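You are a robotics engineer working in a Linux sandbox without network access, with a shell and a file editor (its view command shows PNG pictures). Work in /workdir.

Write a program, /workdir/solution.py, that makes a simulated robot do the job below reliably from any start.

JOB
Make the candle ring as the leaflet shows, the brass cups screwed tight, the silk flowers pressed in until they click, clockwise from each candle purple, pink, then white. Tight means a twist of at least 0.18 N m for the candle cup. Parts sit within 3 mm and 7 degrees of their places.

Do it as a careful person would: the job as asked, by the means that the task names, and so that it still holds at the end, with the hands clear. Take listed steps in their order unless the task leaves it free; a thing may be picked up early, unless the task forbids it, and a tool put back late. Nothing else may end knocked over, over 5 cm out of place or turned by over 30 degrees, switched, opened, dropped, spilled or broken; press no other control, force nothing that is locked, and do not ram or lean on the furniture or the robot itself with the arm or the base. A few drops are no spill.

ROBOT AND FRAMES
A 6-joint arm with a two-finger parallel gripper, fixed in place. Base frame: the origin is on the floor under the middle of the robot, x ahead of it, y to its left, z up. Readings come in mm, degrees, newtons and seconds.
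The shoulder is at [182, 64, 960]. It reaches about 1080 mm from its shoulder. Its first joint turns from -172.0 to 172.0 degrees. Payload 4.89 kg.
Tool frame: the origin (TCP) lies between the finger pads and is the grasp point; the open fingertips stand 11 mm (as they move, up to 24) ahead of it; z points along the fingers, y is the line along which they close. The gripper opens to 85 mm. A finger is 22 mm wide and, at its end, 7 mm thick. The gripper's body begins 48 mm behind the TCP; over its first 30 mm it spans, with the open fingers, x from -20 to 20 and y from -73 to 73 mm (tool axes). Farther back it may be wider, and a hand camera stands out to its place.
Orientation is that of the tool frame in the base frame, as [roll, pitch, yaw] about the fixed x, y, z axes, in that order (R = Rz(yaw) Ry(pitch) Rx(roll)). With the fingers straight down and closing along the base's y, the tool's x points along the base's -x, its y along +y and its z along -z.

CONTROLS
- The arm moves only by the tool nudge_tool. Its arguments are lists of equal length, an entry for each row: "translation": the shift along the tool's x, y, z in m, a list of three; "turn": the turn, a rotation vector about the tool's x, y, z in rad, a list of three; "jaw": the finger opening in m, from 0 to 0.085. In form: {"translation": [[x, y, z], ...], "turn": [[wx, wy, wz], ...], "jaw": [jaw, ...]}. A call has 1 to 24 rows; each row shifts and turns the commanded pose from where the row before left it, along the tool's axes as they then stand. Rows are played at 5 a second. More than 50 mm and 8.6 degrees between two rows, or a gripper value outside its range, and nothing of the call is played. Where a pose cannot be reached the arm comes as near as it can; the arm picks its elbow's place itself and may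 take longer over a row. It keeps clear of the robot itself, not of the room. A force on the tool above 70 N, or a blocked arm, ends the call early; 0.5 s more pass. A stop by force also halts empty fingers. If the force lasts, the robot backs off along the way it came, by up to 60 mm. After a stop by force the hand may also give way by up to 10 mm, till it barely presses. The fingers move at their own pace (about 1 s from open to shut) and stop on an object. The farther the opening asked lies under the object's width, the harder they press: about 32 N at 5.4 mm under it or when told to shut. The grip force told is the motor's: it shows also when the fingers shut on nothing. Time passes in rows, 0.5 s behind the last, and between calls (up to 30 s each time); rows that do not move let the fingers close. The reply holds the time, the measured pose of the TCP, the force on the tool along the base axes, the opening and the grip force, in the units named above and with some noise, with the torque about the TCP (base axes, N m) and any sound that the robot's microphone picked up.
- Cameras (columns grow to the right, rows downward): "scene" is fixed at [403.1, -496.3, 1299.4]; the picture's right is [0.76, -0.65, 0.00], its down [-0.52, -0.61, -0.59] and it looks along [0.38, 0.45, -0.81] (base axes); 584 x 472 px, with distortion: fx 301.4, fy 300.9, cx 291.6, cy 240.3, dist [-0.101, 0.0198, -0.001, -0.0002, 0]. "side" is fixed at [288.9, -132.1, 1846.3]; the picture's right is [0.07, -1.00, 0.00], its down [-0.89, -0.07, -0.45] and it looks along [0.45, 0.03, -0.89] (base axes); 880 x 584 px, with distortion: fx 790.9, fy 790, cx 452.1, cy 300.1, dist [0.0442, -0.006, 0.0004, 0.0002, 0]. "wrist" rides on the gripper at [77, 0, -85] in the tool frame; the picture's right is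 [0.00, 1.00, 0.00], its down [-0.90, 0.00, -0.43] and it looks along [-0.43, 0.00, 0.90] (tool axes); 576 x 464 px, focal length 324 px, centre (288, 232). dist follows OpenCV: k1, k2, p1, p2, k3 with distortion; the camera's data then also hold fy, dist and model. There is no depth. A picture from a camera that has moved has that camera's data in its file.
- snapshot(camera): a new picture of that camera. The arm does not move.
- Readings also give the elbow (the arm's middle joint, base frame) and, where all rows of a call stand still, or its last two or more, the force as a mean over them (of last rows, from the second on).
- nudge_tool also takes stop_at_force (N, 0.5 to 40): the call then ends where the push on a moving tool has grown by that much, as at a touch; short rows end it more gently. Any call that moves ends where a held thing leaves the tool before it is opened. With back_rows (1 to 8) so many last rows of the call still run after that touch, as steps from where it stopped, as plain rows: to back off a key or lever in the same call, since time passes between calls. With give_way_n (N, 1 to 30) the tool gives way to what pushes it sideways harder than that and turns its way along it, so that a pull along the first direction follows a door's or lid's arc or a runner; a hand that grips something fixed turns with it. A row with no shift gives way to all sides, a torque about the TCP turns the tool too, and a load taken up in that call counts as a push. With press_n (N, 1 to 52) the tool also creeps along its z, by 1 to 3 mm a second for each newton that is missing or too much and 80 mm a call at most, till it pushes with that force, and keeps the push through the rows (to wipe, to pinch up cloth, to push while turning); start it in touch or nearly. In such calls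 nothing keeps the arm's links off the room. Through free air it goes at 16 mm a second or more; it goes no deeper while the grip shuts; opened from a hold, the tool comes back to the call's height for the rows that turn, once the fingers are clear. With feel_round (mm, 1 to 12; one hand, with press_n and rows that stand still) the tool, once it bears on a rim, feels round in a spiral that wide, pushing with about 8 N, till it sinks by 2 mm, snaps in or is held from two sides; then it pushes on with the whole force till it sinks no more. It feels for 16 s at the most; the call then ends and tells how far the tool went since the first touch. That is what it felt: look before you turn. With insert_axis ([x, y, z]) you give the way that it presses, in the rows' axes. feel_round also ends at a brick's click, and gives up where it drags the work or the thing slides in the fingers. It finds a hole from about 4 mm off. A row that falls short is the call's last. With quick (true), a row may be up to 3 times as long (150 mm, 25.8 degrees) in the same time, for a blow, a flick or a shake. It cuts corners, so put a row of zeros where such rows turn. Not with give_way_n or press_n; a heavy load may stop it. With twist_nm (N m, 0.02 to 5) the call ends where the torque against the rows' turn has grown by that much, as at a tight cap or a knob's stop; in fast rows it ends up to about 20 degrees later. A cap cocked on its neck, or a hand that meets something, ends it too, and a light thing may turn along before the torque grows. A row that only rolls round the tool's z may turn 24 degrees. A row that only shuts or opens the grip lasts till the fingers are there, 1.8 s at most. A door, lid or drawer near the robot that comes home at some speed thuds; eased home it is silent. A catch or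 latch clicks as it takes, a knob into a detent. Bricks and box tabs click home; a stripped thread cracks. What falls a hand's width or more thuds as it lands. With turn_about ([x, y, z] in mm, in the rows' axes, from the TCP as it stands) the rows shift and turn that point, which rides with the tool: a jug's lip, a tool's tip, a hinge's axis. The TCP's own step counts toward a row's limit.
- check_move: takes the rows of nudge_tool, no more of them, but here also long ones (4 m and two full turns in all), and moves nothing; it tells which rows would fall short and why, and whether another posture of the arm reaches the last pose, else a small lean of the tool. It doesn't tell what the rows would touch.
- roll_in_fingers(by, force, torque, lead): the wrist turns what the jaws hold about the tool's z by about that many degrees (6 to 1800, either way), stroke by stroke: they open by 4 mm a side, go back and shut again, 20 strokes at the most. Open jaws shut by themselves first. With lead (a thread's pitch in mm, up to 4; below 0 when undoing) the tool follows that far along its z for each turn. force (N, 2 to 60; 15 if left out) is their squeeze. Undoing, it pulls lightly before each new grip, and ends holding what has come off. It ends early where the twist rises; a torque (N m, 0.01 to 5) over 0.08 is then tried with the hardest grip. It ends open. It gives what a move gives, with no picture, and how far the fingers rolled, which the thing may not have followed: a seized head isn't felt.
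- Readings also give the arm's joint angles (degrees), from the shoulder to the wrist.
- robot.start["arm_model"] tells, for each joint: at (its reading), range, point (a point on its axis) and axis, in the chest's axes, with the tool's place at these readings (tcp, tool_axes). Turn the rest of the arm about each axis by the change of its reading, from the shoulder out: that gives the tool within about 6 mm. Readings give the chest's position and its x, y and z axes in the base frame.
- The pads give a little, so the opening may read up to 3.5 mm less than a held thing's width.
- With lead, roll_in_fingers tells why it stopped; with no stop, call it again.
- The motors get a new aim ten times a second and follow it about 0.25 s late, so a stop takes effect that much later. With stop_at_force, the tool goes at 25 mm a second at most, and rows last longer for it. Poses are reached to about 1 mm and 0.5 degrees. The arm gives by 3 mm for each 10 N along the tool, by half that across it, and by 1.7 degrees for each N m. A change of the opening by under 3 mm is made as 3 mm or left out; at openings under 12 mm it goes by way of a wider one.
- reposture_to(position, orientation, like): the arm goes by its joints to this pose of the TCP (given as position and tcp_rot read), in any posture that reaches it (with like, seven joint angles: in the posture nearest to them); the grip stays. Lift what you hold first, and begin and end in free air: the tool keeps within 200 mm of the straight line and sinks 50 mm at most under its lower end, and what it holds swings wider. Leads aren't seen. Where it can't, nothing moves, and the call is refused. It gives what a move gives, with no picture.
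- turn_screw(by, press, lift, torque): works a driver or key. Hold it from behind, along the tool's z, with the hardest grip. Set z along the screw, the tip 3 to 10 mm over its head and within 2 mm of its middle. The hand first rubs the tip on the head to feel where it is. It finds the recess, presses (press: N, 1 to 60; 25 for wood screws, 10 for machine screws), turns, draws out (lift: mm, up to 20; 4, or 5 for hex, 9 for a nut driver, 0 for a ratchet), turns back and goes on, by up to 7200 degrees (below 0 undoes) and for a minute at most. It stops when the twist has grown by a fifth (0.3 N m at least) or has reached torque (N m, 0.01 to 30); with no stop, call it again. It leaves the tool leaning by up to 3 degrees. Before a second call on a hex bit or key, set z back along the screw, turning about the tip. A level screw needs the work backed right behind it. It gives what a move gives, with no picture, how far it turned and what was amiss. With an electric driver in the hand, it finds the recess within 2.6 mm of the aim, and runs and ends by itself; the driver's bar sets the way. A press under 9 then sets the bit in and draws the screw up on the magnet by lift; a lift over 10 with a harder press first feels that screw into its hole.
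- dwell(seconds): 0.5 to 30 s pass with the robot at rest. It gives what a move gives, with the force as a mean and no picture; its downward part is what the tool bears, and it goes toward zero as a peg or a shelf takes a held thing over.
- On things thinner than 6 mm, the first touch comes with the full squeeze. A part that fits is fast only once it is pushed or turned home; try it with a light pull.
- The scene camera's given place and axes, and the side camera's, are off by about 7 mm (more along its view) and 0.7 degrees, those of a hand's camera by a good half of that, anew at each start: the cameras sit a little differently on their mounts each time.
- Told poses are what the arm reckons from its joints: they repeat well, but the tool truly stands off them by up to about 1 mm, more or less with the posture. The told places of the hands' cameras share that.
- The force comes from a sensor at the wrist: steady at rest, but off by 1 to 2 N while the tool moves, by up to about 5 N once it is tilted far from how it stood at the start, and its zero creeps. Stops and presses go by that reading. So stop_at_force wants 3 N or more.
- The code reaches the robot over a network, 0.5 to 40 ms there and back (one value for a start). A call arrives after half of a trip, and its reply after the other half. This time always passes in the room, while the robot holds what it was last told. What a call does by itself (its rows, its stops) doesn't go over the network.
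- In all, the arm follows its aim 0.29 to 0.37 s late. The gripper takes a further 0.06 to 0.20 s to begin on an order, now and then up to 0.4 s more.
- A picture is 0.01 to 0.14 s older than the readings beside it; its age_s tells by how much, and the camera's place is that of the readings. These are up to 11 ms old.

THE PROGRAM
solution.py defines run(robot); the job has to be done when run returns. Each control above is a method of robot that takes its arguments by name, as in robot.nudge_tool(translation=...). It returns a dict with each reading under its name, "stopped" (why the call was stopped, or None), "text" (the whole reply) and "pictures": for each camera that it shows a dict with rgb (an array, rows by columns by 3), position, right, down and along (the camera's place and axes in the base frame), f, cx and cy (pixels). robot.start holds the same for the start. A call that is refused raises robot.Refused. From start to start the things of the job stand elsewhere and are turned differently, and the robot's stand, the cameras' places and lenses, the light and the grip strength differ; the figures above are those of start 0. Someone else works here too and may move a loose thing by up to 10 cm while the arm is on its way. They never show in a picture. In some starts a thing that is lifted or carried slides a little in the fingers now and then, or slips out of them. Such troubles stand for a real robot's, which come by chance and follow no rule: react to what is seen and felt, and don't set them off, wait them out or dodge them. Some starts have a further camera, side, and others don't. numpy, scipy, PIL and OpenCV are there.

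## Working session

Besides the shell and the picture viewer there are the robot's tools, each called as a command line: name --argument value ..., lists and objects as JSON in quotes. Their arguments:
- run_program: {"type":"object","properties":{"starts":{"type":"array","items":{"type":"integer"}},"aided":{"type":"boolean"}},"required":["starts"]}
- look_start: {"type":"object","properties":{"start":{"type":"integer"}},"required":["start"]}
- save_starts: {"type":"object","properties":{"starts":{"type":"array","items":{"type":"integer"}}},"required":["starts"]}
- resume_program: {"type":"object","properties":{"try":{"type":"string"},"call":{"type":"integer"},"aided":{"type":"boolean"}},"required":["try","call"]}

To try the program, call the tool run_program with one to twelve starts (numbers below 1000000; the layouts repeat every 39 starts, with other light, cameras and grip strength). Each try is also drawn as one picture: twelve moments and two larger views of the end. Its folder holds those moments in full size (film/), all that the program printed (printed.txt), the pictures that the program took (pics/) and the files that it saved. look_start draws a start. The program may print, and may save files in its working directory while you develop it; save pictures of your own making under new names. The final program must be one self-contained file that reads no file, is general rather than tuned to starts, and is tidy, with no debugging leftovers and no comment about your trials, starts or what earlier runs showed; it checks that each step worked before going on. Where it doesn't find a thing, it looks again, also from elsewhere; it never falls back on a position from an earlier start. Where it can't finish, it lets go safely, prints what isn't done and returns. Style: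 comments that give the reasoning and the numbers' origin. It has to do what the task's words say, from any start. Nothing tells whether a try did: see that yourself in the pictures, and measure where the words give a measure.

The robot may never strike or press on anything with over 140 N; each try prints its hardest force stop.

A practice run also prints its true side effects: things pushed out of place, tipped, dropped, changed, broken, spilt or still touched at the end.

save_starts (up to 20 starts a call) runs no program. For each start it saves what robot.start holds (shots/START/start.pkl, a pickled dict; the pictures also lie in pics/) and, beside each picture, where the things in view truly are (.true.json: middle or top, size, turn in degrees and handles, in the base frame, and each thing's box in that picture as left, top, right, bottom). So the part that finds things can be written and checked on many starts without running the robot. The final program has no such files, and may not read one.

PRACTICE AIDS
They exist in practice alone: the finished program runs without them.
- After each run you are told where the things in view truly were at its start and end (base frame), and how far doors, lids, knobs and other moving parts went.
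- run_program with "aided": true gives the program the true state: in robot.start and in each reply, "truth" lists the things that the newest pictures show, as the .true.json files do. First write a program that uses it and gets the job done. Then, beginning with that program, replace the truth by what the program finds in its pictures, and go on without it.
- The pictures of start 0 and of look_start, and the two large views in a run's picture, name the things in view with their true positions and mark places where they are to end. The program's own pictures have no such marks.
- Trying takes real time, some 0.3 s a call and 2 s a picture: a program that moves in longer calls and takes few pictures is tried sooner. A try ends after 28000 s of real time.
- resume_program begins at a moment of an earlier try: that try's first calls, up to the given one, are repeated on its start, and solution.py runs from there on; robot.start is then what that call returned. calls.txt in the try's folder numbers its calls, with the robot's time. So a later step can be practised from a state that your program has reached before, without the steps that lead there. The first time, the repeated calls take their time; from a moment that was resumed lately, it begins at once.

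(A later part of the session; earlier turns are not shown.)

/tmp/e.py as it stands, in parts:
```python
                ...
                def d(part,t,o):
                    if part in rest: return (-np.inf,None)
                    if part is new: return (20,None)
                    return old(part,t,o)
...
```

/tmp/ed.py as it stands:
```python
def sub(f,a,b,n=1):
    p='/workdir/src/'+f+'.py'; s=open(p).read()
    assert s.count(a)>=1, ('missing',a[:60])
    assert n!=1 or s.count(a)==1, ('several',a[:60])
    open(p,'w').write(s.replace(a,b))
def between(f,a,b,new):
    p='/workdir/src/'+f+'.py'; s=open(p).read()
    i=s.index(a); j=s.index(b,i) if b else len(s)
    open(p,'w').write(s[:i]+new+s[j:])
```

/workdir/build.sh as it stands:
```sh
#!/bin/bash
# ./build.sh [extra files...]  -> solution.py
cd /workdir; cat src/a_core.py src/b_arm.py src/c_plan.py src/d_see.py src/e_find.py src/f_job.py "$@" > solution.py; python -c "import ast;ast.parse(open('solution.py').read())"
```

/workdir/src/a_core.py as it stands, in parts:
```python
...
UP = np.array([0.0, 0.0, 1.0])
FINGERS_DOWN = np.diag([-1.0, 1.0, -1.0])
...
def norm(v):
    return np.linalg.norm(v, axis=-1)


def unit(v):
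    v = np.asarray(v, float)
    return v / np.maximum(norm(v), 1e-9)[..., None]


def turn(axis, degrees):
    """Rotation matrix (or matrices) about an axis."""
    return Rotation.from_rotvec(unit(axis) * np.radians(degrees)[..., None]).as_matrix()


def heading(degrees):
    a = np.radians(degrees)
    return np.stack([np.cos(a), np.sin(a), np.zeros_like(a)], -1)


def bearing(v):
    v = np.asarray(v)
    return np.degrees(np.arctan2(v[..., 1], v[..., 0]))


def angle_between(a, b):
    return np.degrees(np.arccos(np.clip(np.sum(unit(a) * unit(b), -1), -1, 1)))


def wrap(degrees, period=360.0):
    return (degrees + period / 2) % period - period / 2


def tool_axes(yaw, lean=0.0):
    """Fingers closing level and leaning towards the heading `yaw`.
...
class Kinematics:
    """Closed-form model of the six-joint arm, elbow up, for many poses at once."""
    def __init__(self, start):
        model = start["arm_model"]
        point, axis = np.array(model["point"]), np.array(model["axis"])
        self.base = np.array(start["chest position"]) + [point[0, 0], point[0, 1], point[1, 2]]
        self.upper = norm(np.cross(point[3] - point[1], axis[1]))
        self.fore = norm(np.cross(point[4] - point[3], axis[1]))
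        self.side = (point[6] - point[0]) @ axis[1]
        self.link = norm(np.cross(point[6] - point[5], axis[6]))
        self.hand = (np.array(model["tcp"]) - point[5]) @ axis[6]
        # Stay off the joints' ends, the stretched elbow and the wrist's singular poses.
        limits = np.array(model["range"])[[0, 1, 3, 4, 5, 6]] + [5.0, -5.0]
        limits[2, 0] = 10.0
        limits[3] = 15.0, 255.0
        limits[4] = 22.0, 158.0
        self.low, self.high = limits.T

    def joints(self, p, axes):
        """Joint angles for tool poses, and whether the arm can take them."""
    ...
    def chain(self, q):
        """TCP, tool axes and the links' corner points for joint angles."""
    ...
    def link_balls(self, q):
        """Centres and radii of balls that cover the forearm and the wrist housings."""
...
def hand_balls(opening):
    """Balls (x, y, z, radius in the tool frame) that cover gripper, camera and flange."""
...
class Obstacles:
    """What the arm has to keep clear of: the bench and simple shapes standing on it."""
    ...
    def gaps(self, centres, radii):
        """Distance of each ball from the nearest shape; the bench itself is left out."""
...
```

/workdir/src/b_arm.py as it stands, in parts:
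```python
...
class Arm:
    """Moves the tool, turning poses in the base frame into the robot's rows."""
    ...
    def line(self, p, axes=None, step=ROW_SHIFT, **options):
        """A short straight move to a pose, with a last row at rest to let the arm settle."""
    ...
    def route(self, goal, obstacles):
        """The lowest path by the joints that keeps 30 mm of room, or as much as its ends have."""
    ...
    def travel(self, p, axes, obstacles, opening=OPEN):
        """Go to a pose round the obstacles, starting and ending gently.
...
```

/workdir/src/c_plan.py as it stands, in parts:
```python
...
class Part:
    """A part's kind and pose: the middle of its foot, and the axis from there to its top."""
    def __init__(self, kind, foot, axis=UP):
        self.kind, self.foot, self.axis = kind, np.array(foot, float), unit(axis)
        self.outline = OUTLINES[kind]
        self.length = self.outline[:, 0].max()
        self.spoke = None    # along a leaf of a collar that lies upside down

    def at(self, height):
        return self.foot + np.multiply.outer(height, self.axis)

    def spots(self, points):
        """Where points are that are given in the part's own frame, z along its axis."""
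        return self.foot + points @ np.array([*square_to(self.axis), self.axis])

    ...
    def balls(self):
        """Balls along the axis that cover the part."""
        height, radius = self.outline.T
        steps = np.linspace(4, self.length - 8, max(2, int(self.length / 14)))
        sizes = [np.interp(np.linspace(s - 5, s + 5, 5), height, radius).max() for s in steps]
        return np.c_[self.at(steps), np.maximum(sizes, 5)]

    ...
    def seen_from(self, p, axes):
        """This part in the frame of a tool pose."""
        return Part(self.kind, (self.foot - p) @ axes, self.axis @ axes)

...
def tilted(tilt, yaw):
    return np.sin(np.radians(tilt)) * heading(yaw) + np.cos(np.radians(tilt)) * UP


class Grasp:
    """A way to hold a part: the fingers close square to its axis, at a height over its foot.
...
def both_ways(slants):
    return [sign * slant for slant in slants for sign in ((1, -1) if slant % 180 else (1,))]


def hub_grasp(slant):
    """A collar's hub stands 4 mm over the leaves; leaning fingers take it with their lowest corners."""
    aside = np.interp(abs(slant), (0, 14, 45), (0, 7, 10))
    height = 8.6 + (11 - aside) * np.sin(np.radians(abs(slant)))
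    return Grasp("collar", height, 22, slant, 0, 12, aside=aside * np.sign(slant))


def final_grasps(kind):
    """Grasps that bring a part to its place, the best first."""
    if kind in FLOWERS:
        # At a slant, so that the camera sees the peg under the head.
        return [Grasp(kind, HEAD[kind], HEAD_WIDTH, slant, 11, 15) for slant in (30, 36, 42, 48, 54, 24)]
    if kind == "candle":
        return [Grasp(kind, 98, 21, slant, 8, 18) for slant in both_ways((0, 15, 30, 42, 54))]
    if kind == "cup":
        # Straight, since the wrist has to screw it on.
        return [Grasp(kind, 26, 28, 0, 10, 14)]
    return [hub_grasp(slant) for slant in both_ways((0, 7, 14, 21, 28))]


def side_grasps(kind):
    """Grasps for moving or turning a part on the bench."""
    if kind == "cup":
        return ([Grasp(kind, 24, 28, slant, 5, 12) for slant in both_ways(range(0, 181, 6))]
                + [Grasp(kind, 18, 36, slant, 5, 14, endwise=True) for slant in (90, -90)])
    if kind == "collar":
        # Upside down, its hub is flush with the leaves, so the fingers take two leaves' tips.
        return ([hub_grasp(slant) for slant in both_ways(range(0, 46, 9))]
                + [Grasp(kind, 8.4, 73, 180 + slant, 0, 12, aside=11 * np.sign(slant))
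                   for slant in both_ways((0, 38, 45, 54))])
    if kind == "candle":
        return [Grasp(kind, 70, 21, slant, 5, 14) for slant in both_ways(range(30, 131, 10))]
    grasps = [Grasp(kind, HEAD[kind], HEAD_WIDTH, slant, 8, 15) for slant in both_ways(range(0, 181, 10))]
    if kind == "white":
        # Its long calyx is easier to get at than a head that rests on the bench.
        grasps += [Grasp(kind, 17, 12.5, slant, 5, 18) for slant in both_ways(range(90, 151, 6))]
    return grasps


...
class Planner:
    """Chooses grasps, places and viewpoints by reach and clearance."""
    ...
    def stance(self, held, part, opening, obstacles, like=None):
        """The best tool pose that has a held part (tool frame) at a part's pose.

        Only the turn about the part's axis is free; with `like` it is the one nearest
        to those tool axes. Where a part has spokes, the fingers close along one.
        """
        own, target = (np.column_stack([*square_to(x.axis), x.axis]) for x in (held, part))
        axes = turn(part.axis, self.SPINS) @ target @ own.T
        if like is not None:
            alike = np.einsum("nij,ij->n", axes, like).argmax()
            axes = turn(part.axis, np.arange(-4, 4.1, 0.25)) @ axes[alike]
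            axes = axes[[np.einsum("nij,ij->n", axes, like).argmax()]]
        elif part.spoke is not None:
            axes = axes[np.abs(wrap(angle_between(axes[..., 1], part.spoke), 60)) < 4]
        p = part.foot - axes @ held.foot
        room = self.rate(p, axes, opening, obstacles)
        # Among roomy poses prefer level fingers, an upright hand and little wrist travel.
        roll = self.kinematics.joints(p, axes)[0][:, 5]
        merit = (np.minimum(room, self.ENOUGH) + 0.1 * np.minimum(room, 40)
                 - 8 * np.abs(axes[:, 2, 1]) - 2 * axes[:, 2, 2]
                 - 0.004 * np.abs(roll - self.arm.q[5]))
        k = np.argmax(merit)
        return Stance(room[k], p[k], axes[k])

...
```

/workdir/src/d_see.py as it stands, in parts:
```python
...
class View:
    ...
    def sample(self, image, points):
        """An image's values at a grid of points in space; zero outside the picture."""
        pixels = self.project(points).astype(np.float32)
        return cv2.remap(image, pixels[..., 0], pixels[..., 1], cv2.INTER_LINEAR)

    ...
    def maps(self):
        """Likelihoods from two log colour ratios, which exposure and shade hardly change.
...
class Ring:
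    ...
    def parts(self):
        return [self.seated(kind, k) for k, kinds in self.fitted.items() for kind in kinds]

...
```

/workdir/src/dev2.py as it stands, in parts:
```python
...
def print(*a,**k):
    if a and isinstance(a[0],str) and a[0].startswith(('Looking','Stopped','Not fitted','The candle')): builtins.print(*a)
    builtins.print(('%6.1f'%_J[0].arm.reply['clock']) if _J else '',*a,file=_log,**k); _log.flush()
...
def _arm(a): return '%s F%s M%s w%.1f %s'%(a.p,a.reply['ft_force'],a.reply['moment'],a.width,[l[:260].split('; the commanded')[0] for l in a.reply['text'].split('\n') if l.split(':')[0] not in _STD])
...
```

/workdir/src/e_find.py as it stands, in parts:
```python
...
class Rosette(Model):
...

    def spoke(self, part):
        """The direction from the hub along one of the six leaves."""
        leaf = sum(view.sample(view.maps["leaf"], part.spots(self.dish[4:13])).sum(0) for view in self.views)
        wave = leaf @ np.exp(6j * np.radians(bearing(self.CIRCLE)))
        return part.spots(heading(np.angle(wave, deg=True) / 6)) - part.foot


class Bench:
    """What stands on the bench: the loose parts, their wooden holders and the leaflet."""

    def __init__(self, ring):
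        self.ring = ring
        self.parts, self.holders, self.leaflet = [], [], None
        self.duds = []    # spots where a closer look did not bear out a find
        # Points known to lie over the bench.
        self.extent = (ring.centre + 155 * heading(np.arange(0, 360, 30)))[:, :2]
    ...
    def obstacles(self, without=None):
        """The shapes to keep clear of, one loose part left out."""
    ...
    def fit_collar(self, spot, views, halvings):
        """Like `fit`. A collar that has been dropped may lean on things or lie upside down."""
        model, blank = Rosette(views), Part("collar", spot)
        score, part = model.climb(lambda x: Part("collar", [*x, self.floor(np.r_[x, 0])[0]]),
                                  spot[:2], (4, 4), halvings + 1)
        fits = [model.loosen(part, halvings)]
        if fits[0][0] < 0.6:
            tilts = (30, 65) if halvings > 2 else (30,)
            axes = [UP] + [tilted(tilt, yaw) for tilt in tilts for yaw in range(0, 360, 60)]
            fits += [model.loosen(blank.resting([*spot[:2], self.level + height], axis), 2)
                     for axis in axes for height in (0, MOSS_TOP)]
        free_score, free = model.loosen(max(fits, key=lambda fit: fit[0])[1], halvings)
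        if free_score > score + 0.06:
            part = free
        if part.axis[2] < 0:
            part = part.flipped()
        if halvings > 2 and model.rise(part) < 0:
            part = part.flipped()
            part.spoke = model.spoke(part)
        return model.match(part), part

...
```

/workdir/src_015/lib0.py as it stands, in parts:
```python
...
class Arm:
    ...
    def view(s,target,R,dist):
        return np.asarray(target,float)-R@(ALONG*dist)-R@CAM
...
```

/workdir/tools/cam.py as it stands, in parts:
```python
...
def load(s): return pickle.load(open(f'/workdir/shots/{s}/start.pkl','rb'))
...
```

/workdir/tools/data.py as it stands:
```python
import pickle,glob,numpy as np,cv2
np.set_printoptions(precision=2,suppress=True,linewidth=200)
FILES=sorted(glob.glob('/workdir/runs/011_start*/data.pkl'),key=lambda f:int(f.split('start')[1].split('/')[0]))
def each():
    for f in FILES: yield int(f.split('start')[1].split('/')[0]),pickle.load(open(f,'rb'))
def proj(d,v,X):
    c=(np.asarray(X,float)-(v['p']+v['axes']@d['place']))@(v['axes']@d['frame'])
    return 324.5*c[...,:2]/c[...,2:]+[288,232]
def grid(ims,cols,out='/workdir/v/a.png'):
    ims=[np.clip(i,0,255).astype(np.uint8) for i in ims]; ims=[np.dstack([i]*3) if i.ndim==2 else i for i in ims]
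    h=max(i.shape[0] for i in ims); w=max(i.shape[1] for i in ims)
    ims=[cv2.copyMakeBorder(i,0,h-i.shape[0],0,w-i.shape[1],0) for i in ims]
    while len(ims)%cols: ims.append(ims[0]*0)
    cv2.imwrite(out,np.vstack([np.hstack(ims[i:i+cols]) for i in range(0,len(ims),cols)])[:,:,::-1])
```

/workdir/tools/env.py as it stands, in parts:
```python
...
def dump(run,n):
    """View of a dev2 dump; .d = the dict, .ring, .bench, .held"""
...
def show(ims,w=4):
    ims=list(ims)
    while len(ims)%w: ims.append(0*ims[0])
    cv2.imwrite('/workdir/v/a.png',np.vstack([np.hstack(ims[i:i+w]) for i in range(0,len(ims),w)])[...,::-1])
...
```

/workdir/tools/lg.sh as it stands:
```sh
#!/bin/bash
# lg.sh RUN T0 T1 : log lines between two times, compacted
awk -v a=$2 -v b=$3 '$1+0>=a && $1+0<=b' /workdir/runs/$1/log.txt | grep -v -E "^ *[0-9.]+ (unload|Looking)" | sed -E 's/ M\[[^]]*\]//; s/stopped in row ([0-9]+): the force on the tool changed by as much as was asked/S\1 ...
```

```bash
cd /workdir; tools/lg.sh 019_start43 116 420 200 | grep -v -E "survey|track|follow|fit_part"; grep -n -B3 -A3 " 35[6-8]\." runs/019_start43/calls.txt | cut -c1-200 | head -20
```

```text
 116.1 put_down (<collar [618. 158. 774.5] t108.0 y120>) -> <collar [603. 183. 754.4] t180.0 y-180> 
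 126.5 rise (<collar [597.8 182. 740. ] t0.0 y0>) -> -1.75 
 126.5 fit (collar [603.01 183.04 748.4 ] (V17 V18 V19)) -> ([0.8 0.64 0.78] <collar [597.8 182. 752. ] t180.0 y-180>) 
 126.5 inspect (<collar [603. 183. 754.4] t180.0 y-180>) -> <collar [597.8 182. 752. ] t180.0 y-180> V19 
 145.1 rise (<collar [597.8 182. 740. ] t0.0 y0>) -> -1.75 
 145.1 fit (collar [597.76 182.04 746. ] (V20 V21 V22)) -> ([0.76 0.62 0.77] <collar [597.8 182. 752. ] t180.0 y-180>) 
 145.1 inspect (<collar [597.8 182. 752. ] t180.0 y-180>) -> <collar [597.8 182. 752. ] t180.0 y-180> V22 
 145.1 regrasp (<collar [597.8 182. 752. ] t180.0 y-180> <collar [835.1 -55.6 762. ] t0.0 y0> ([615.13 162.96 740. ] [720.13 -62.04 740. ] [645.13 357.96 740. ] [570.13 87.96 740. ]) ) -> (<G sl-135 w
 150.7 recentre (<collar [597.8 182. 752. ] t180.0 y-180> (V23)) -> ([0.64] <collar [597.3 183.5 752. ] t180.0 y0>) 
 166.7 ! pick (<collar [597.8 182. 752. ] t180.0 y-180> <G sl-135 w73>) the fingers did not close on the collar
 168.4 recover () 
 206.2 rise (<collar [595.6 170.1 740. ] t0.0 y0>) -> -1.50 
 206.2 fit (collar [595.05 169.59 746. ] (V31 V32 V33)) -> ([0.75 0.61 0.76] <collar [595.6 170.1 752. ] t180.0 y-180>) 
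 206.2 inspect (<collar [595.1 169.6 740. ] t0.0 y0>) -> <collar [595.6 170.1 752. ] t180.0 y-180> V33 
 206.2 regrasp (<collar [595.6 170.1 752. ] t180.0 y-180> <collar [835. -55.6 762. ] t0.0 y0> ([615.05 163.09 740. ] [720.05 -61.91 740. ] [645.05 358.09 740. ] [570.05 88.09 740. ]) ) -> (<G sl-135 w
 212.8 recentre (<collar [595.6 170.1 752. ] t180.0 y-180> (V34)) -> ([0.62] <collar [594.8 171.1 752. ] t180.0 y0>) 
 231.1 ! pick (<collar [595.6 170.1 752. ] t180.0 y-180> <G sl-135 w73>) the fingers did not close on the collar
 232.7 recover () 
 274.2 rise (<collar [608.9 174.6 740. ] t0.0 y0>) -> -1.75 
 274.2 fit (collar [608.16 174.31 746. ] (V42 V43 V44)) -> ([0.76 0.63 0.76] <collar [608.9 174.6 752. ] t180.0 y-180>) 
 274.2 inspect (<collar [608.2 174.3 740. ] t0.0 y0>) -> <collar [608.9 174.6 752. ] t180.0 y-180> V44 
 274.2 regrasp (<collar [608.9 174.6 752. ] t180.0 y-180> <collar [835.7 -55.7 762. ] t0.0 y0> ([615.66 162.81 740. ] [720.66 -62.19 740. ] [645.66 357.81 740. ] [570.66 87.81 740. ]) ) -> (<G sl-135 
 280.2 recentre (<collar [608.9 174.6 752. ] t180.0 y-180> (V45)) -> ([0.63] <collar [607.9 175.8 752. ] t180.0 y0>) 
 293.6 reply [607.9 179.2 768.6] F[4.9, -2.1, 10.8] w47.3 ['stopped in row 2: the held thing left the tool']
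 297.1 ! pick (<collar [608.9 174.6 752. ] t180.0 y-180> <G sl-135 w73>) the fingers did not close on the collar
 298.8 recover () 
 337.4 rise (<collar [606.5 162.6 740. ] t0.0 y0>) -> -1.75 
 337.4 fit (collar [606.73 161.83 746. ] (V53 V54 V55)) -> ([0.74 0.62 0.76] <collar [606.5 162.6 752. ] t180.0 y-180>) 
 337.4 inspect (<collar [606.7 161.8 740. ] t0.0 y0>) -> <collar [606.5 162.6 752. ] t180.0 y-180> V55 
 337.4 regrasp (<collar [606.5 162.6 752. ] t180.0 y-180> <collar [835.7 -55.7 762. ] t0.0 y0> ([600.73 147.83 740. ] [720.73 -62.17 740. ] [645.73 357.83 740. ] [825.73 222.83 740. ]) ) -> (<G sl-135
 344.2 recentre (<collar [606.5 162.6 752. ] t180.0 y-180> (V56)) -> ([0.63] <collar [605.7 163.8 752. ] t180.0 y0>) 
 351.7 pick (<collar [606.5 162.6 752. ] t180.0 y-180> <G sl-135 w73>) w76.0 held <collar [4. 0. 8.1] t45.1 y-0> 
 358.1 ! hover (<collar [597.9 152.8 771.1] t72.0 y-60> 30 ) a move was cut short: None
 358.1 ! put_down (<collar [597.9 152.8 771.1] t72.0 y-60>) a move was cut short: None
 366.0 hover (<collar [645.7 357.8 752. ] t180.0 y-180> 30 ) -> <S 9.7 [643.4 356.1 760.6] z[ 0.6 0.4 -0.7]> 
 370.1 touch ([ -0. -0. -48.] 3 2.00) -> True [641.8 356.2 760.9] F[-0.1, -0.6, 2.6] w76.0 ['S18'] 
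 372.9 recover () 
 411.6 rise (<collar [610.7 269.4 740. ] t0.0 y0>) -> 2.00 
 411.6 fit (collar [609.41 268.92 746. ] (V64 V65 V66)) -> ([0.76 0.56 0.76] <collar [610.7 269.4 740. ] t0.0 y0>) 
 411.6 inspect (<collar [609.4 268.9 740. ] t0.0 y0>) -> <collar [610.7 269.4 740. ] t0.0 y0> V66 
 415.6 recentre (<collar [610.7 269.4 740. ] t0.0 y0> (V67)) -> ([0.86] <collar [610.4 269.9 740. ] t0.0 y0>) 
 420.0 touch ([-0. -0. -1.6] 3 0.80) -> True [610.7 270.3 771.5] F[-0.3, 0.9, 1.7] w33.9 ['S2'] 
189-189 350.2 s nudge_tool
190-190 351.7 s nudge_tool
191-191 355.2 s nudge_tool
192:192 358.1 s nudge_tool
193-193 359.1 s nudge_tool
194-194 360.6 s nudge_tool
195-195 366.0 s nudge_tool
```

```bash
cd /workdir; cat > /tmp/t.py <<'EOF'
exec(open('/workdir/tools/env.py').read())
ims=[]
for n,f in ((23,[597.8,182,752]),(34,[595.6,170.1,752]),(45,[608.9,174.6,752]),(56,[606.5,162.6,752])):
    v=dump('019_start43',n); p=Part('collar',f,-UP)
    # level ortho view, rotated so that the closing line is horizontal
    y=unit(v.axes[:,1]*[1,1,0]); x=np.cross(UP,y); g=np.arange(-55,55,0.3)
    for w in (v,dump('019_start43',n-1)):
        grid=p.at(6)+g[None,:,None]*y-g[:,None,None]*x
        im=np.clip(w.sample(w.rgb.astype(np.float32),grid)*1.3,0,255).astype(np.uint8); c=len(g)//2
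        cv2.line(im,(0,c),(2*c,c),(255,0,0),1); cv2.circle(im,(c,c),int(38/0.3),(0,255,255),1); ims.append(im)
show(ims[0::2]+ims[1::2],4)
EOF
python /tmp/t.py; sed -n 95,112p runs/019_start43/calls.txt
```

```text
95 176.5 s nudge_tool
96 176.5 s snapshot
97 179.0 s nudge_tool
98 179.0 s snapshot
99 181.5 s nudge_tool
100 181.5 s snapshot
101 184.6 s nudge_tool
102 184.6 s snapshot
103 187.2 s nudge_tool
104 187.2 s snapshot
105 197.3 s nudge_tool
106 197.3 s snapshot
107 201.2 s nudge_tool
108 201.2 s snapshot
109 206.2 s nudge_tool
110 206.2 s snapshot
111 212.8 s nudge_tool
112 212.8 s snapshot
```

View /workdir/v/a.png

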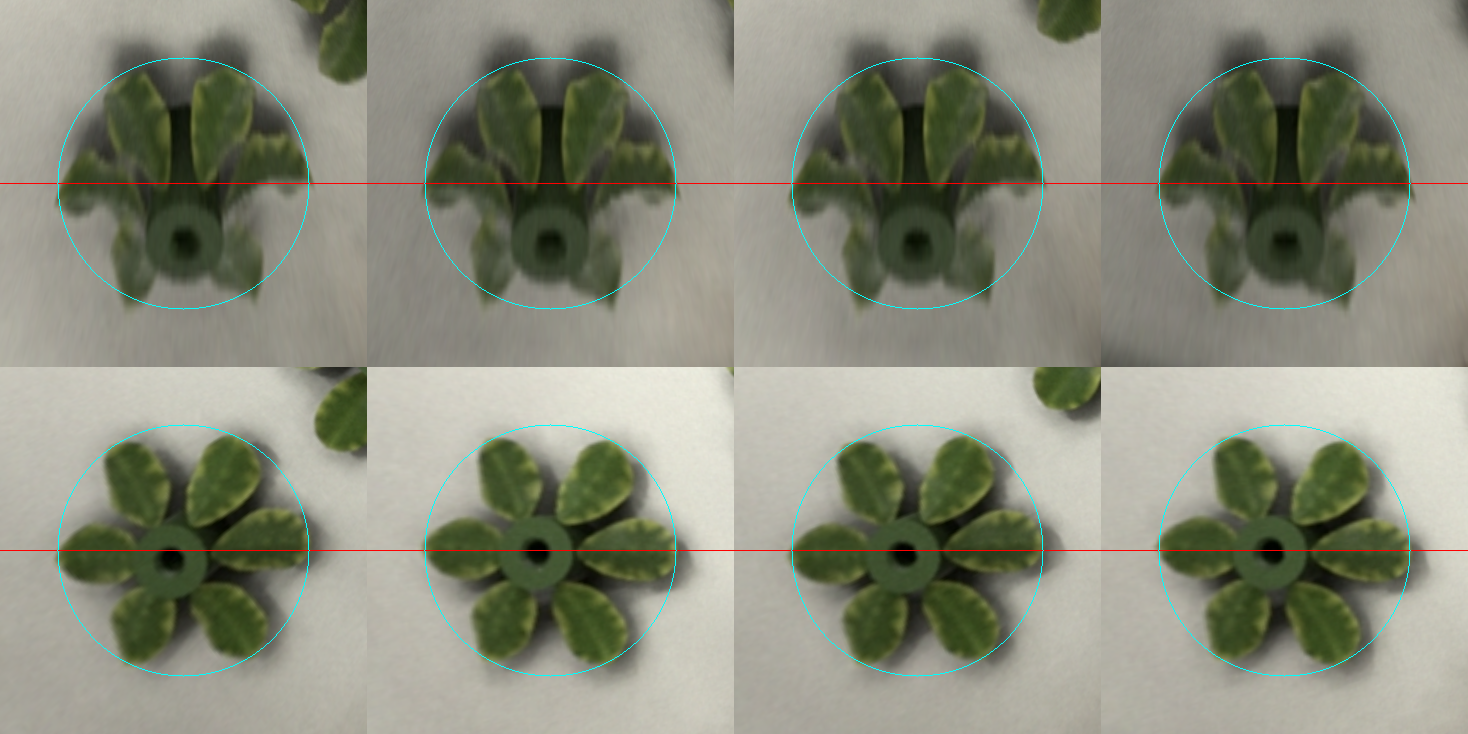

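```bash
cd /workdir; awk '$2>=148 && $2<=170' runs/019_start43/calls.txt | tr '\n' ';'
```

```text
77 150.7 s nudge_tool;78 150.7 s snapshot;79 151.8 s nudge_tool;80 152.9 s nudge_tool;81 154.8 s nudge_tool;82 155.9 s nudge_tool;83 157.0 s nudge_tool;84 158.0 s nudge_tool;85 159.1 s nudge_tool;86 160.2 s nudge_tool;87 162.7 s nudge_tool;88 165.2 s nudge_tool;89 166.7 s nudge_tool;90 168.4 s nudge_tool;
```

```bash
cd /workdir; cat >> src/dev2.py <<'EOF'
_play2=Arm.play
def _play2b(self,points,frames,**o):
    q0=self.q.copy(); r=_play2(self,points,frames,**o)
    if not r['stopped'] and not o and norm(self.p-points[-1])>10:
        print('SHORT from q',q0,'to q',self.q,'wanted',self.kinematics.joints(np.array(points[-1]),np.array(frames[-1])),points[-1],'rows',len(points),_arm(self),r['text'][-600:].replace('\n',' | '))
        if globals().get('SHORTSTOP'): raise SystemExit
    return r
Arm.play=_play2b
EOF
echo "DROP=set(); CHANCE=0.7; MOST=2; ROWS=16; SEED=0; STOP='cup'; FLIP=True; SHORTSTOP=True" > /tmp/cfg.py; ./build.sh src/dev2.py src/dev3.py /tmp/cfg.py
```

```text
(no output)
```

run_program --starts '[46]' --aided true

```text
start 46: the program ran to its end; ended at 652 s after 372 calls; force stops 0; side effects: none; picture: runs/020_start46/film.png
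truly, at the start (base frame, mm): moss ring middle [798.0, 40.0, 761.0], turned -88.0 degrees; leaf collar middle [678.0, 250.0, 746.0], turned -90.0 degrees; dinner candle middle [843.0, 440.0, 811.0], turned -90.0 degrees; leaf collar middle [682.0, 355.0, 746.0], turned 64.0 degrees; dinner candle middle [843.0, 360.0, 811.0], turned -90.0 degrees; leaf collar middle [946.0, 412.0, 746.0], turned -177.0 degrees; dinner candle middle [843.0, 280.0, 811.0], turned -90.0 degrees; candle cup middle [653.0, 498.0, 754.0], turned -139.0 degrees; candle cup middle [777.0, 350.0, 754.0], turned 152.0 degrees; candle cup middle [1034.0, 274.0, 754.0], turned -65.0 degrees; silk chrysanthemum middle [653.0, -177.0, 767.0], turned -92.0 degrees; silk chrysanthemum middle [733.0, -261.0, 767.0], turned -92.0 degrees; silk chrysanthemum middle [895.0, -343.0, 761.0], turned 120.0 degrees; silk rose middle [651.0, -260.0, 777.0], turned -92.0 degrees; silk rose middle [841.0, -458.0, 771.0], turned 39.0 degrees; silk rose middle [942.0, -255.0, 771.0], turned -71.0 degrees
truly, at the end (base frame, mm): moss ring middle [798.0, 40.0, 761.0], turned -88.0 degrees; leaf collar middle [911.0, 44.0, 768.0], turned 37.0 degrees; dinner candle middle [843.0, 440.0, 811.0], turned -90.0 degrees; leaf collar middle [742.0, -62.0, 768.0], turned 151.0 degrees; dinner candle middle [843.0, 360.0, 811.0], turned -90.0 degrees; leaf collar middle [735.0, 138.0, 768.0], turned 131.0 degrees; dinner candle middle [843.0, 280.0, 811.0], turned -90.0 degrees; candle cup middle [653.0, 498.0, 754.0], turned -139.0 degrees; candle cup middle [778.0, 354.0, 754.0], turned 61.0 degrees; candle cup middle [1034.0, 274.0, 754.0], turned -65.0 degrees; silk chrysanthemum middle [653.0, -177.0, 767.0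], turned -92.0 degrees; silk chrysanthemum middle [733.0, -261.0, 767.0], turned -92.0 degrees; silk chrysanthemum middle [895.0, -343.0, 761.0], turned 120.0 degrees; silk rose middle [651.0, -260.0, 777.0], turned -92.0 degrees; silk rose middle [841.0, -458.0, 771.0], turned 39.0 degrees; silk rose middle [942.0, -255.0, 771.0], turned -71.0 degrees
Looking again: the fingers did not close on the collar.
Looking again: the fingers did not close on the collar.
Looking again: the collar is not in the fingers as meant.
The candle test is over
```

```bash
cd /workdir; cat > /tmp/t.py <<'EOF'
exec(open('/workdir/tools/env.py').read())
st=pickle.load(open('shots/4/start.pkl','rb'))
class R: start=st
arm=Arm(R); K=arm.kinematics; pl=Planner(arm)
print(np.array(st['arm_model']['range']))
for run,n,foot,rest in (('019_start43',56,[606.5,162.6,752],Part('collar',[597.9,152.8,771.1],tilted(72,-60))),):
    v=dump(run,n); b=v.bench; part=min(b.parts,key=lambda p:norm(p.foot-foot)); b.parts.remove(part)
    p=v.p+45*v.axes[:,2]; held=part.seen_from(p,v.axes); arm.p=p+35*UP; arm.axes=v.axes; arm.q=K.joints(arm.p,arm.axes)[0]; arm.width=76; arm.load=held.balls()
    o=b.obstacles(); s=pl.stance(held,rest,85,o); goal=K.joints(s.p+30*UP,s.axes)[0]
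    tr=arm.route(goal,o)
    for q in list(tr[::12])+[tr[-1]]:
        P,A,_=K.chain(q); print(q.round(0),P.round(0),A[:,2],A[:,0])
EOF
python /tmp/t.py; tools/lg.sh 020_start46 0 700 150 | grep -E "pick|gauge_c|as meant"
```

```text
[[-170.  170.]
 [ -95.  112.]
 [   0.    0.]
 [   2.  164.]
 [ -66.  273.]
 [-170.  170.]
 [-175.  175.]]
[ 18.  39. 124. 192. 126.  46.] [603. 165. 797.] [ 0.56 -0.43 -0.71] [-0.56  0.43 -0.71]
[ 18.  28. 124. 181. 127.  40.] [603. 164. 869.] [ 0.55 -0.45 -0.7 ] [-0.62  0.34 -0.71]
[ 19.  29. 123. 178. 130.  22.] [601. 162. 866.] [ 0.53 -0.5  -0.69] [-0.78  0.03 -0.63]
[ 20.  30. 122. 175. 133.   4.] [599. 160. 864.] [ 0.51 -0.55 -0.67] [-0.86 -0.26 -0.45]
[ 21.  31. 121. 173. 137. -14.] [597. 159. 862.] [ 0.49 -0.59 -0.64] [-0.85 -0.5  -0.19]
[ 22.  32. 120. 170. 140. -32.] [595. 158. 862.] [ 0.48 -0.63 -0.61] [-0.74 -0.66  0.11]
[ 23.  33. 119. 168. 143. -50.] [594. 158. 863.] [ 0.46 -0.67 -0.58] [-0.56 -0.73  0.4 ]
[ 24.  33. 118. 165. 146. -67.] [593. 159. 865.] [ 0.45 -0.71 -0.54] [-0.31 -0.69  0.66]
[ 25.  34. 117. 162. 150. -85.] [592. 160. 867.] [ 0.45 -0.75 -0.49] [-0.02 -0.56  0.83]
[  25.   38.  116.  163.  153. -100.] [593. 163. 851.] [ 0.45 -0.77 -0.46] [ 0.23 -0.4   0.89]
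[  25.   44.  115.  169.  153. -100.] [592. 162. 802.] [ 0.45 -0.77 -0.46] [ 0.23 -0.4   0.89]
 98.6 pick (<collar [677.7 250.7 739.6] t0.0 y0> <G sl45 w22>) w21.6 held <collar [16. 0. 29.3] t134.8 y-180> 
 152.2 pick (<collar [678.5 249.2 751.6] t180.0 y-180> <G sl-135 w73>) w76.0 held <collar [4.6 0. 9. ] t44.9 y-0> 
 190.9 pick (<collar [720.1 418.2 739.6] t0.0 y0> <G sl0 w22>) w20.0 held <collar [ 0.2 -0. 31.9] t179.9 y0> 
 195.9 gauge_collar (V28) V28 held [ 0.6 0.4 31.9] 
 246.1 pick (<collar [681.4 355. 739.6] t0.0 y0> <G sl45 w22>) w20.0 held <collar [16. 0. 29.4] t135.0 y-180> 
 294.2 pick (<collar [690.6 259.4 751.6] t180.0 y-180> <G sl-135 w73>) w76.0 held <collar [3.9 0. 8.8] t45.1 y-0> 
 334.5 pick (<collar [691.2 329. 739.6] t0.0 y0> <G sl0 w22>) w21.6 held <collar [-0.1 -0. 31.8] t179.6 y166> 
 338.3 gauge_collar (V44) V44 held [-0.2 0.6 31.8] 
 391.5 pick (<collar [945.7 411.7 739.6] t0.0 y0> <G sl45 w22>) w21.6 held <collar [15.3 0. 29.5] t135.1 y-180> 
 443.1 ! pick (<collar [665.1 369.9 751.6] t180.0 y-180> <G sl-135 w73>) the fingers did not close on the collar
 505.6 ! pick (<collar [676.2 375.9 751.6] t180.0 y-180> <G sl-135 w73>) the fingers did not close on the collar
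 569.1 pick (<collar [676.2 362.3 751.6] t180.0 y-180> <G sl-135 w73>) w76.0 held <collar [ 4.2 -0. 8.9] t44.6 y0> 
 578.4 ! put_down (<collar [686.5 353.4 770.7] t72.0 y-30>) the collar is not in the fingers as meant
 578.4 ! fit_part (collar 8) the collar is not in the fingers as meant
 635.4 pick (<collar [726.1 365.1 739.6] t0.0 y0> <G sl0 w22>) w21.6 held <collar [-0.1 0. 31.6] t179.9 y-180> 
 638.0 gauge_collar (V89) V89 held [-0.5 0.1 31.6] 
```

```bash
cd /workdir; cat > src/x3.py <<'EOF'

def run(robot):
    import pickle
    arm=Arm(robot); K=arm.kinematics; rng=np.random.default_rng(0); out=[]
    arm.travel(np.array([600,0,1000.]),FINGERS_DOWN,Obstacles(900))
    while len(out)<500:
        p=np.array([rng.uniform(420,1000),rng.uniform(-550,550),rng.uniform(760,1000)])
        axes=tool_axes(rng.uniform(0,360),rng.uniform(25,67))@turn(UP,rng.uniform(0,360))
        q,ok=K.joints(p,axes)
        if not ok or (40<q[4]<130 and q[3]<200 and q[2]<125 and rng.random()<0.9): continue
        P,A,_=K.chain(np.linspace(arm.q,q,25)[1:]); pp,aa=arm.p,arm.axes; T=[];W=[]
        for a,b in zip(P,A):
            T.append((aa.T@(a-pp)/1000).tolist()); W.append(Rotation.from_matrix(aa.T@b).as_rotvec().tolist()); pp,aa=a,b
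        try: r=robot.check_move(translation=T,turn=W,jaw=[0.085]*24)['text']
        except robot.Refused as e: r='refused '+str(e)
        out.append((q,r))
    pickle.dump((arm.q,out),open('chk.pkl','wb'))
EOF
./build.sh src/x3.py
```

```text
(no output)
```

run_program --starts '[43]' --aided true

```text
start 43: the program ran to its end; ended at 5 s after 501 calls; force stops 0; side effects: none; picture: runs/021_start43/film.png
truly, at the start (base frame, mm): moss ring middle [722.0, -57.0, 761.0], turned -90.0 degrees; leaf collar middle [573.0, 166.0, 746.0], turned -93.0 degrees; dinner candle middle [738.0, 331.0, 811.0], turned -92.0 degrees; leaf collar middle [610.0, 270.0, 746.0], turned -86.0 degrees; dinner candle middle [735.0, 251.0, 811.0], turned -92.0 degrees; leaf collar middle [613.0, 452.0, 746.0], turned 152.0 degrees; dinner candle middle [731.0, 171.0, 811.0], turned -92.0 degrees; candle cup middle [860.0, 143.0, 754.0], turned 79.0 degrees; candle cup middle [568.0, 354.0, 754.0], turned -177.0 degrees; candle cup middle [943.0, 186.0, 754.0], turned -60.0 degrees; silk chrysanthemum middle [550.0, -264.0, 767.0], turned -92.0 degrees; silk chrysanthemum middle [629.0, -349.0, 767.0], turned -92.0 degrees; silk chrysanthemum middle [640.0, -508.0, 761.0], turned -94.0 degrees; silk rose middle [548.0, -348.0, 777.0], turned -92.0 degrees; silk rose middle [551.0, -561.0, 771.0], turned -91.0 degrees; silk rose middle [715.0, -272.0, 777.0], turned -92.0 degrees
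truly, at the end (base frame, mm): moss ring middle [722.0, -57.0, 761.0], turned -90.0 degrees; leaf collar middle [573.0, 166.0, 746.0], turned -93.0 degrees; dinner candle middle [738.0, 331.0, 811.0], turned -92.0 degrees; leaf collar middle [610.0, 270.0, 746.0], turned -86.0 degrees; dinner candle middle [735.0, 251.0, 811.0], turned -92.0 degrees; leaf collar middle [613.0, 452.0, 746.0], turned 152.0 degrees; dinner candle middle [731.0, 171.0, 811.0], turned -92.0 degrees; candle cup middle [860.0, 143.0, 754.0], turned 79.0 degrees; candle cup middle [568.0, 354.0, 754.0], turned -177.0 degrees; candle cup middle [943.0, 186.0, 754.0], turned -60.0 degrees; silk chrysanthemum middle [550.0, -264.0, 767.0], turned -92.0 degrees; silk chrysanthemum middle [629.0, -349.0, 767.0], turned -92.0 degrees; silk chrysanthemum middle [640.0, -508.0, 761.0], turned -94.0 degrees; silk rose middle [548.0, -348.0, 777.0], turned -92.0 degrees; silk rose middle [551.0, -561.0, 771.0], turned -91.0 degrees; silk rose middle [715.0, -272.0, 777.0], turned -92.0 degrees
```

```bash
cd /workdir; cat > /tmp/t.py <<'EOF'
exec(open('/workdir/tools/env.py').read())
import collections,re
st=pickle.load(open('shots/4/start.pkl','rb')); K=Kinematics(st)
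q0,out=pickle.load(open('runs/021_start43/chk.pkl','rb'))
c=collections.Counter(re.sub(r'-?[\d.]+','#',r.split('\n')[0])[:200] for q,r in out)
for k,n in c.most_common(8): print(n,k)
first=c.most_common(1)[0][0]
bad=[(q,r) for q,r in out if re.sub(r'-?[\d.]+','#',r.split('\n')[0])[:200]!=first]
for q,r in bad[:25]: print(q.round(0),r.split('\n')[0][:170])
EOF
python /tmp/t.py
```

```text
488 every row is in reach
5 would fall short: row #, #, # (row #: the arm would meet the robot's body; short by # mm and # degrees; no clear posture reaches the last pose from here; it does with the tool turned by [#, #, #] degr
4 would fall short: row # (row #: the arm would meet the robot's body; short by # mm and # degrees; no clear posture reaches the last pose from here; it does with the tool turned by [#, #, #] degrees ab
2 would fall short: row #, # (row #: the arm would meet the robot's body; short by # mm and # degrees; no clear posture reaches the last pose from here; it does with the tool turned by [#, #, #] degrees
1 would fall short: row #, #, #, # (row #: the arm would meet the robot's body; short by # mm and # degrees; no clear posture reaches the last pose from here; it does with the tool turned by [#, #, #] d
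[ -33.   26.  105.  115.  154. -121.] would fall short: row 22, 23, 24 (row 22: the arm would meet the robot's body; short by 10.0 mm and 4.0 degrees; no clear posture reaches the last pose from here; it does
[  2.  43. 116. 131. 153.  66.] would fall short: row 22, 23, 24 (row 22: the arm would meet the robot's body; short by 4.0 mm and 3.0 degrees; no clear posture reaches the last pose from here; it does 
[  -2.   44.   99.  118.  152. -124.] would fall short: row 23, 24 (row 23: the arm would meet the robot's body; short by 6.0 mm and 6.0 degrees; no clear posture reaches the last pose from here; it does with
[ -19.   35.  122.  179.  152. -108.] would fall short: row 23, 24 (row 23: the arm would meet the robot's body; short by 8.0 mm and 3.0 degrees; no clear posture reaches the last pose from here; it does with
[ -10.   46.   80.  125.  156. -131.] would fall short: row 21, 22, 23, 24 (row 21: the arm would meet the robot's body; short by 6.0 mm and 4.0 degrees; no clear posture reaches the last pose from here; it d
[ 27.  33. 103. 139. 148.  54.] would fall short: row 24 (row 24: the arm would meet the robot's body; short by 10.0 mm and 3.0 degrees; no clear posture reaches the last pose from here; it does with th
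[ -21.   51.  155.  253.   47. -161.] would fall short: row 24 (row 24: the arm would meet the robot's body; short by 4.0 mm and 1.0 degrees; no clear posture reaches the last pose from here; it does with the
[ 58.  29. 100. 130. 152.  77.] would fall short: row 22, 23, 24 (row 22: the arm would meet the robot's body; short by 10.0 mm and 2.0 degrees; no clear posture reaches the last pose from here; it does
[-13.  67.  29. 101. 150.  79.] would fall short: row 24 (row 24: the arm would meet the robot's body; short by 9.0 mm and 5.0 degrees; no clear posture reaches the last pose from here; it does with the
[-44.  53. 100. 184. 150.  66.] would fall short: row 24 (row 24: the arm would meet the robot's body; short by 16.0 mm and 4.0 degrees; no clear posture reaches the last pose from here; it does with th
[  2.  55.  56.  91. 154.  74.] would fall short: row 22, 23, 24 (row 22: the arm would meet the robot's body; short by 9.0 mm and 3.0 degrees; no clear posture reaches the last pose from here; it does 
[  -2.   67.   43.  109.  155. -138.] would fall short: row 22, 23, 24 (row 22: the arm would meet the robot's body; short by 12.0 mm and 6.0 degrees; no clear posture reaches the last pose from here; it does
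```

```bash
cd /workdir; cat >> /tmp/t.py <<'EOF'
Q=np.array([q for q,r in out]); B=np.array([not r.startswith('every') for q,r in out])
p,axes,_=K.chain(Q); balls=hand_balls(85)
C=p[:,None]+balls[:,:3]@np.swapaxes(axes,-1,-2); L,R=K.link_balls(Q)
G=norm(C[:,:,None]-L[:,None])-balls[:,3][None,:,None]-R
sel=np.arange(len(balls))[(balls[:,2]>-150)]
g=G[:,sel][:,:,:8].min((1,2))
o=np.argsort(g)
for k in o[:60]: print('%.0f'%g[k],'BAD' if B[k] else '',Q[k].round(0) if B[k] or g[k]<5 else '',end=' | ')
print(); print(g[B], (Q[:,4]>145).sum(), ((Q[:,4]>145)&~B).sum())
s=(Q[:,4]>143); print([(int(q[4]),int(q[5]),int(b)) for q,b in sorted(zip(Q[s],B[s]),key=lambda x:x[0][5])])
EOF
python /tmp/t.py | tail -3
```

```text
-31  [ -1.  53.  77. 112. 154. -31.] | -22  [ 35.  69.  39. 115. 151. -55.] | -20  [ 33.  47. 119. 194. 149. -25.] | -17  [-16.  60.  58.  89. 145. -35.] | -14  [-21.  61.  83. 174. 147. -24.] | -14  [-13.  85.  19. 107. 143. -37.] | -13  [ 32.  63.  60. 148. 146. -24.] | -10  [  5.  26.  98.  89. 142. -33.] | -9  [ 20.  56.  84. 137. 155. 144.] | -7  [ 42.  41.  92. 125. 155. 139.] | -7  [-11.  34.  91.  74. 140. -52.] | -7  [ 36.  63.  69. 120. 155. 137.] | -6  [-37.  60.  70. 140. 141. -61.] | -5  [ 51.  32.  81.  94. 139. -50.] | -5  [ -1.  65.  32.  73. 151. 159.] | -3  [ -3.  44. 132. 178. 151. 137.] | -3  [-26.  33. 137. 186. 142. -19.] | -3  [-22.  62.  59.  91. 151. 134.] | -2  [ 29.  46.  71. 124. 152. 168.] | -1  [-40.  40. 104. 163. 137. -56.] | 1  [-43.  40. 123. 211. 140. -20.] | 2  [ 44.  37. 121. 144. 141. -15.] | 2  [ 28.  37. 116. 135. 147. 162.] | 4  [-19.  34.  81.  77. 144. 152.] | 4  [ -3.  77.  31.  74. 150.   5.] | 4  [ 21.  64.  47. 108. 144. 152.] | 4  [-24.  51.  76. 127. 146. 130.] | 4 BAD [ -10.   46.   80.  125.  156. -131.] | 4  [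 36.  51.  78. 154. 135. -36.] | 5   | 6   | 6   | 7   | 7   | 7 BAD [  -2.   67.   43.  109.  155. -138.] | 8   | 8   | 8 BAD [ -33.   26.  105.  115.  154. -121.] | 8   | 8   | 8   | 10   | 10   | 10   | 10   | 10   | 10 BAD [  2.  43. 116. 131. 153.  66.] | 10   | 11   | 11   | 11 BAD [  -2.   44.   99.  118.  152. -124.] | 11 BAD [  2.  55.  56.  91. 154.  74.] | 11   | 11   | 12   | 12   | 12   | 13   | 13   | 14   | 
[  8.04  10.4   10.71  14.32   4.23  19.82 103.08  18.13  20.19  17.69  10.84   7.49] 46 35
[(144, -164, 0), (143, -164, 0), (143, -160, 0), (155, -137, 1), (156, -130, 1), (152, -124, 1), (153, -120, 1), (143, -116, 0), (145, -111, 0), (152, -108, 1), (151, -54, 0), (143, -37, 0), (145, -35, 0), (153, -30, 0), (148, -24, 0), (145, -23, 0), (146, -23, 0), (149, 5, 0), (146, 9, 0), (153, 13, 0), (149, 16, 0), (143, 25, 0), (147, 27, 0), (150, 30, 0), (144, 31, 0), (145, 40, 0), (144, 44, 0), (147, 54, 1), (145, 59, 0), (148, 60, 0), (144, 64, 0), (149, 65, 1), (153, 66, 1), (154, 74, 1), (147, 76, 0), (151, 77, 1), (150, 79, 1), (145, 81, 0), (147, 82, 0), (151, 92, 0), (153, 102, 0), (145, 105, 0), (145, 105, 0), (152, 115, 0), (146, 117, 0), (148, 122, 0), (146, 130, 0), (151, 134, 0), (150, 137, 0), (154, 137, 0), (155, 138, 0), (154, 144, 0), (144, 151, 0), (144, 152, 0), (151, 159, 0), (147, 161, 0), (143, 168, 0), (151, 168, 0)]
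```

```bash
cd /workdir; cat > /tmp/e.py <<'EOF'
exec(open('/workdir/tools/ed.py').read())
sub('a_core','''        # Stay off the joints' ends, the stretched elbow and the wrist's singular poses.
''','''        # Stay off the joints' ends, the stretched elbow, the wrist's singular poses,
        # and the folds at which the robot takes the hand to meet the arm.
''')
sub('a_core','limits[2, 0] = 10.0','limits[2] = 10.0, 150.0')
sub('a_core','22.0, 158.0','22.0, 145.0')
between('e_find','    def spoke(self, part):','class Bench:','''    def gap(self, part):
        """The direction from the hub to a gap between the six leaves."""
        leaf = sum(view.sample(view.maps["leaf"], part.spots(self.dish[4:13])).sum(0) for view in self.views)
        wave = leaf @ np.exp(6j * np.radians(bearing(self.CIRCLE)))
        return part.spots(heading(np.angle(wave, deg=True) / 6 + 30)) - part.foot


''')
sub('e_find','part.spoke = model.spoke(part)','part.gap = model.gap(part)')
sub('c_plan','self.spoke = None    # along a leaf of a collar that lies upside down','self.gap = None    # between two leaves of a collar that lies upside down')
between('c_plan','        # Upside down, its hub is flush','    if kind == "candle":\n        return [Grasp(kind, 70','''        # Upside down, its hub is flush with the leaves: only the fingers' corners reach it,
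        # through two gaps. Upright fingers nest between the leaves' tips, 65 mm apart.
        return ([hub_grasp(slant) for slant in both_ways(range(0, 46, 9))]
                + [Grasp(kind, 2.4, 22, 180 + slant, 0, 12, aside=9.5 * np.sign(slant))
                   for slant in both_ways((45, 54))]
                + [Grasp(kind, 8.4, 65, 180, 0, 20)])
''')
sub('c_plan','Where a part has spokes, the fingers close along one.','Where a part has gaps, the fingers close along them.')
sub('c_plan','''        elif part.spoke is not None:
            axes = axes[np.abs(wrap(angle_between(axes[..., 1], part.spoke), 60)) < 4]''','''        elif part.gap is not None:
            off = np.arctan2(np.cross(axes[0, :, 1], part.gap) @ part.axis, axes[0, :, 1] @ part.gap)
            axes = turn(part.axis, np.degrees(off) + np.arange(0, 360, 60)) @ axes[0]''')
EOF
python /tmp/e.py; echo "DROP=set(); CHANCE=0.7; MOST=2; ROWS=16; SEED=0; STOP='cup'; FLIP=True" > /tmp/cfg.py; ./build.sh src/dev2.py src/dev3.py /tmp/cfg.py
```

```text
(no output)
```

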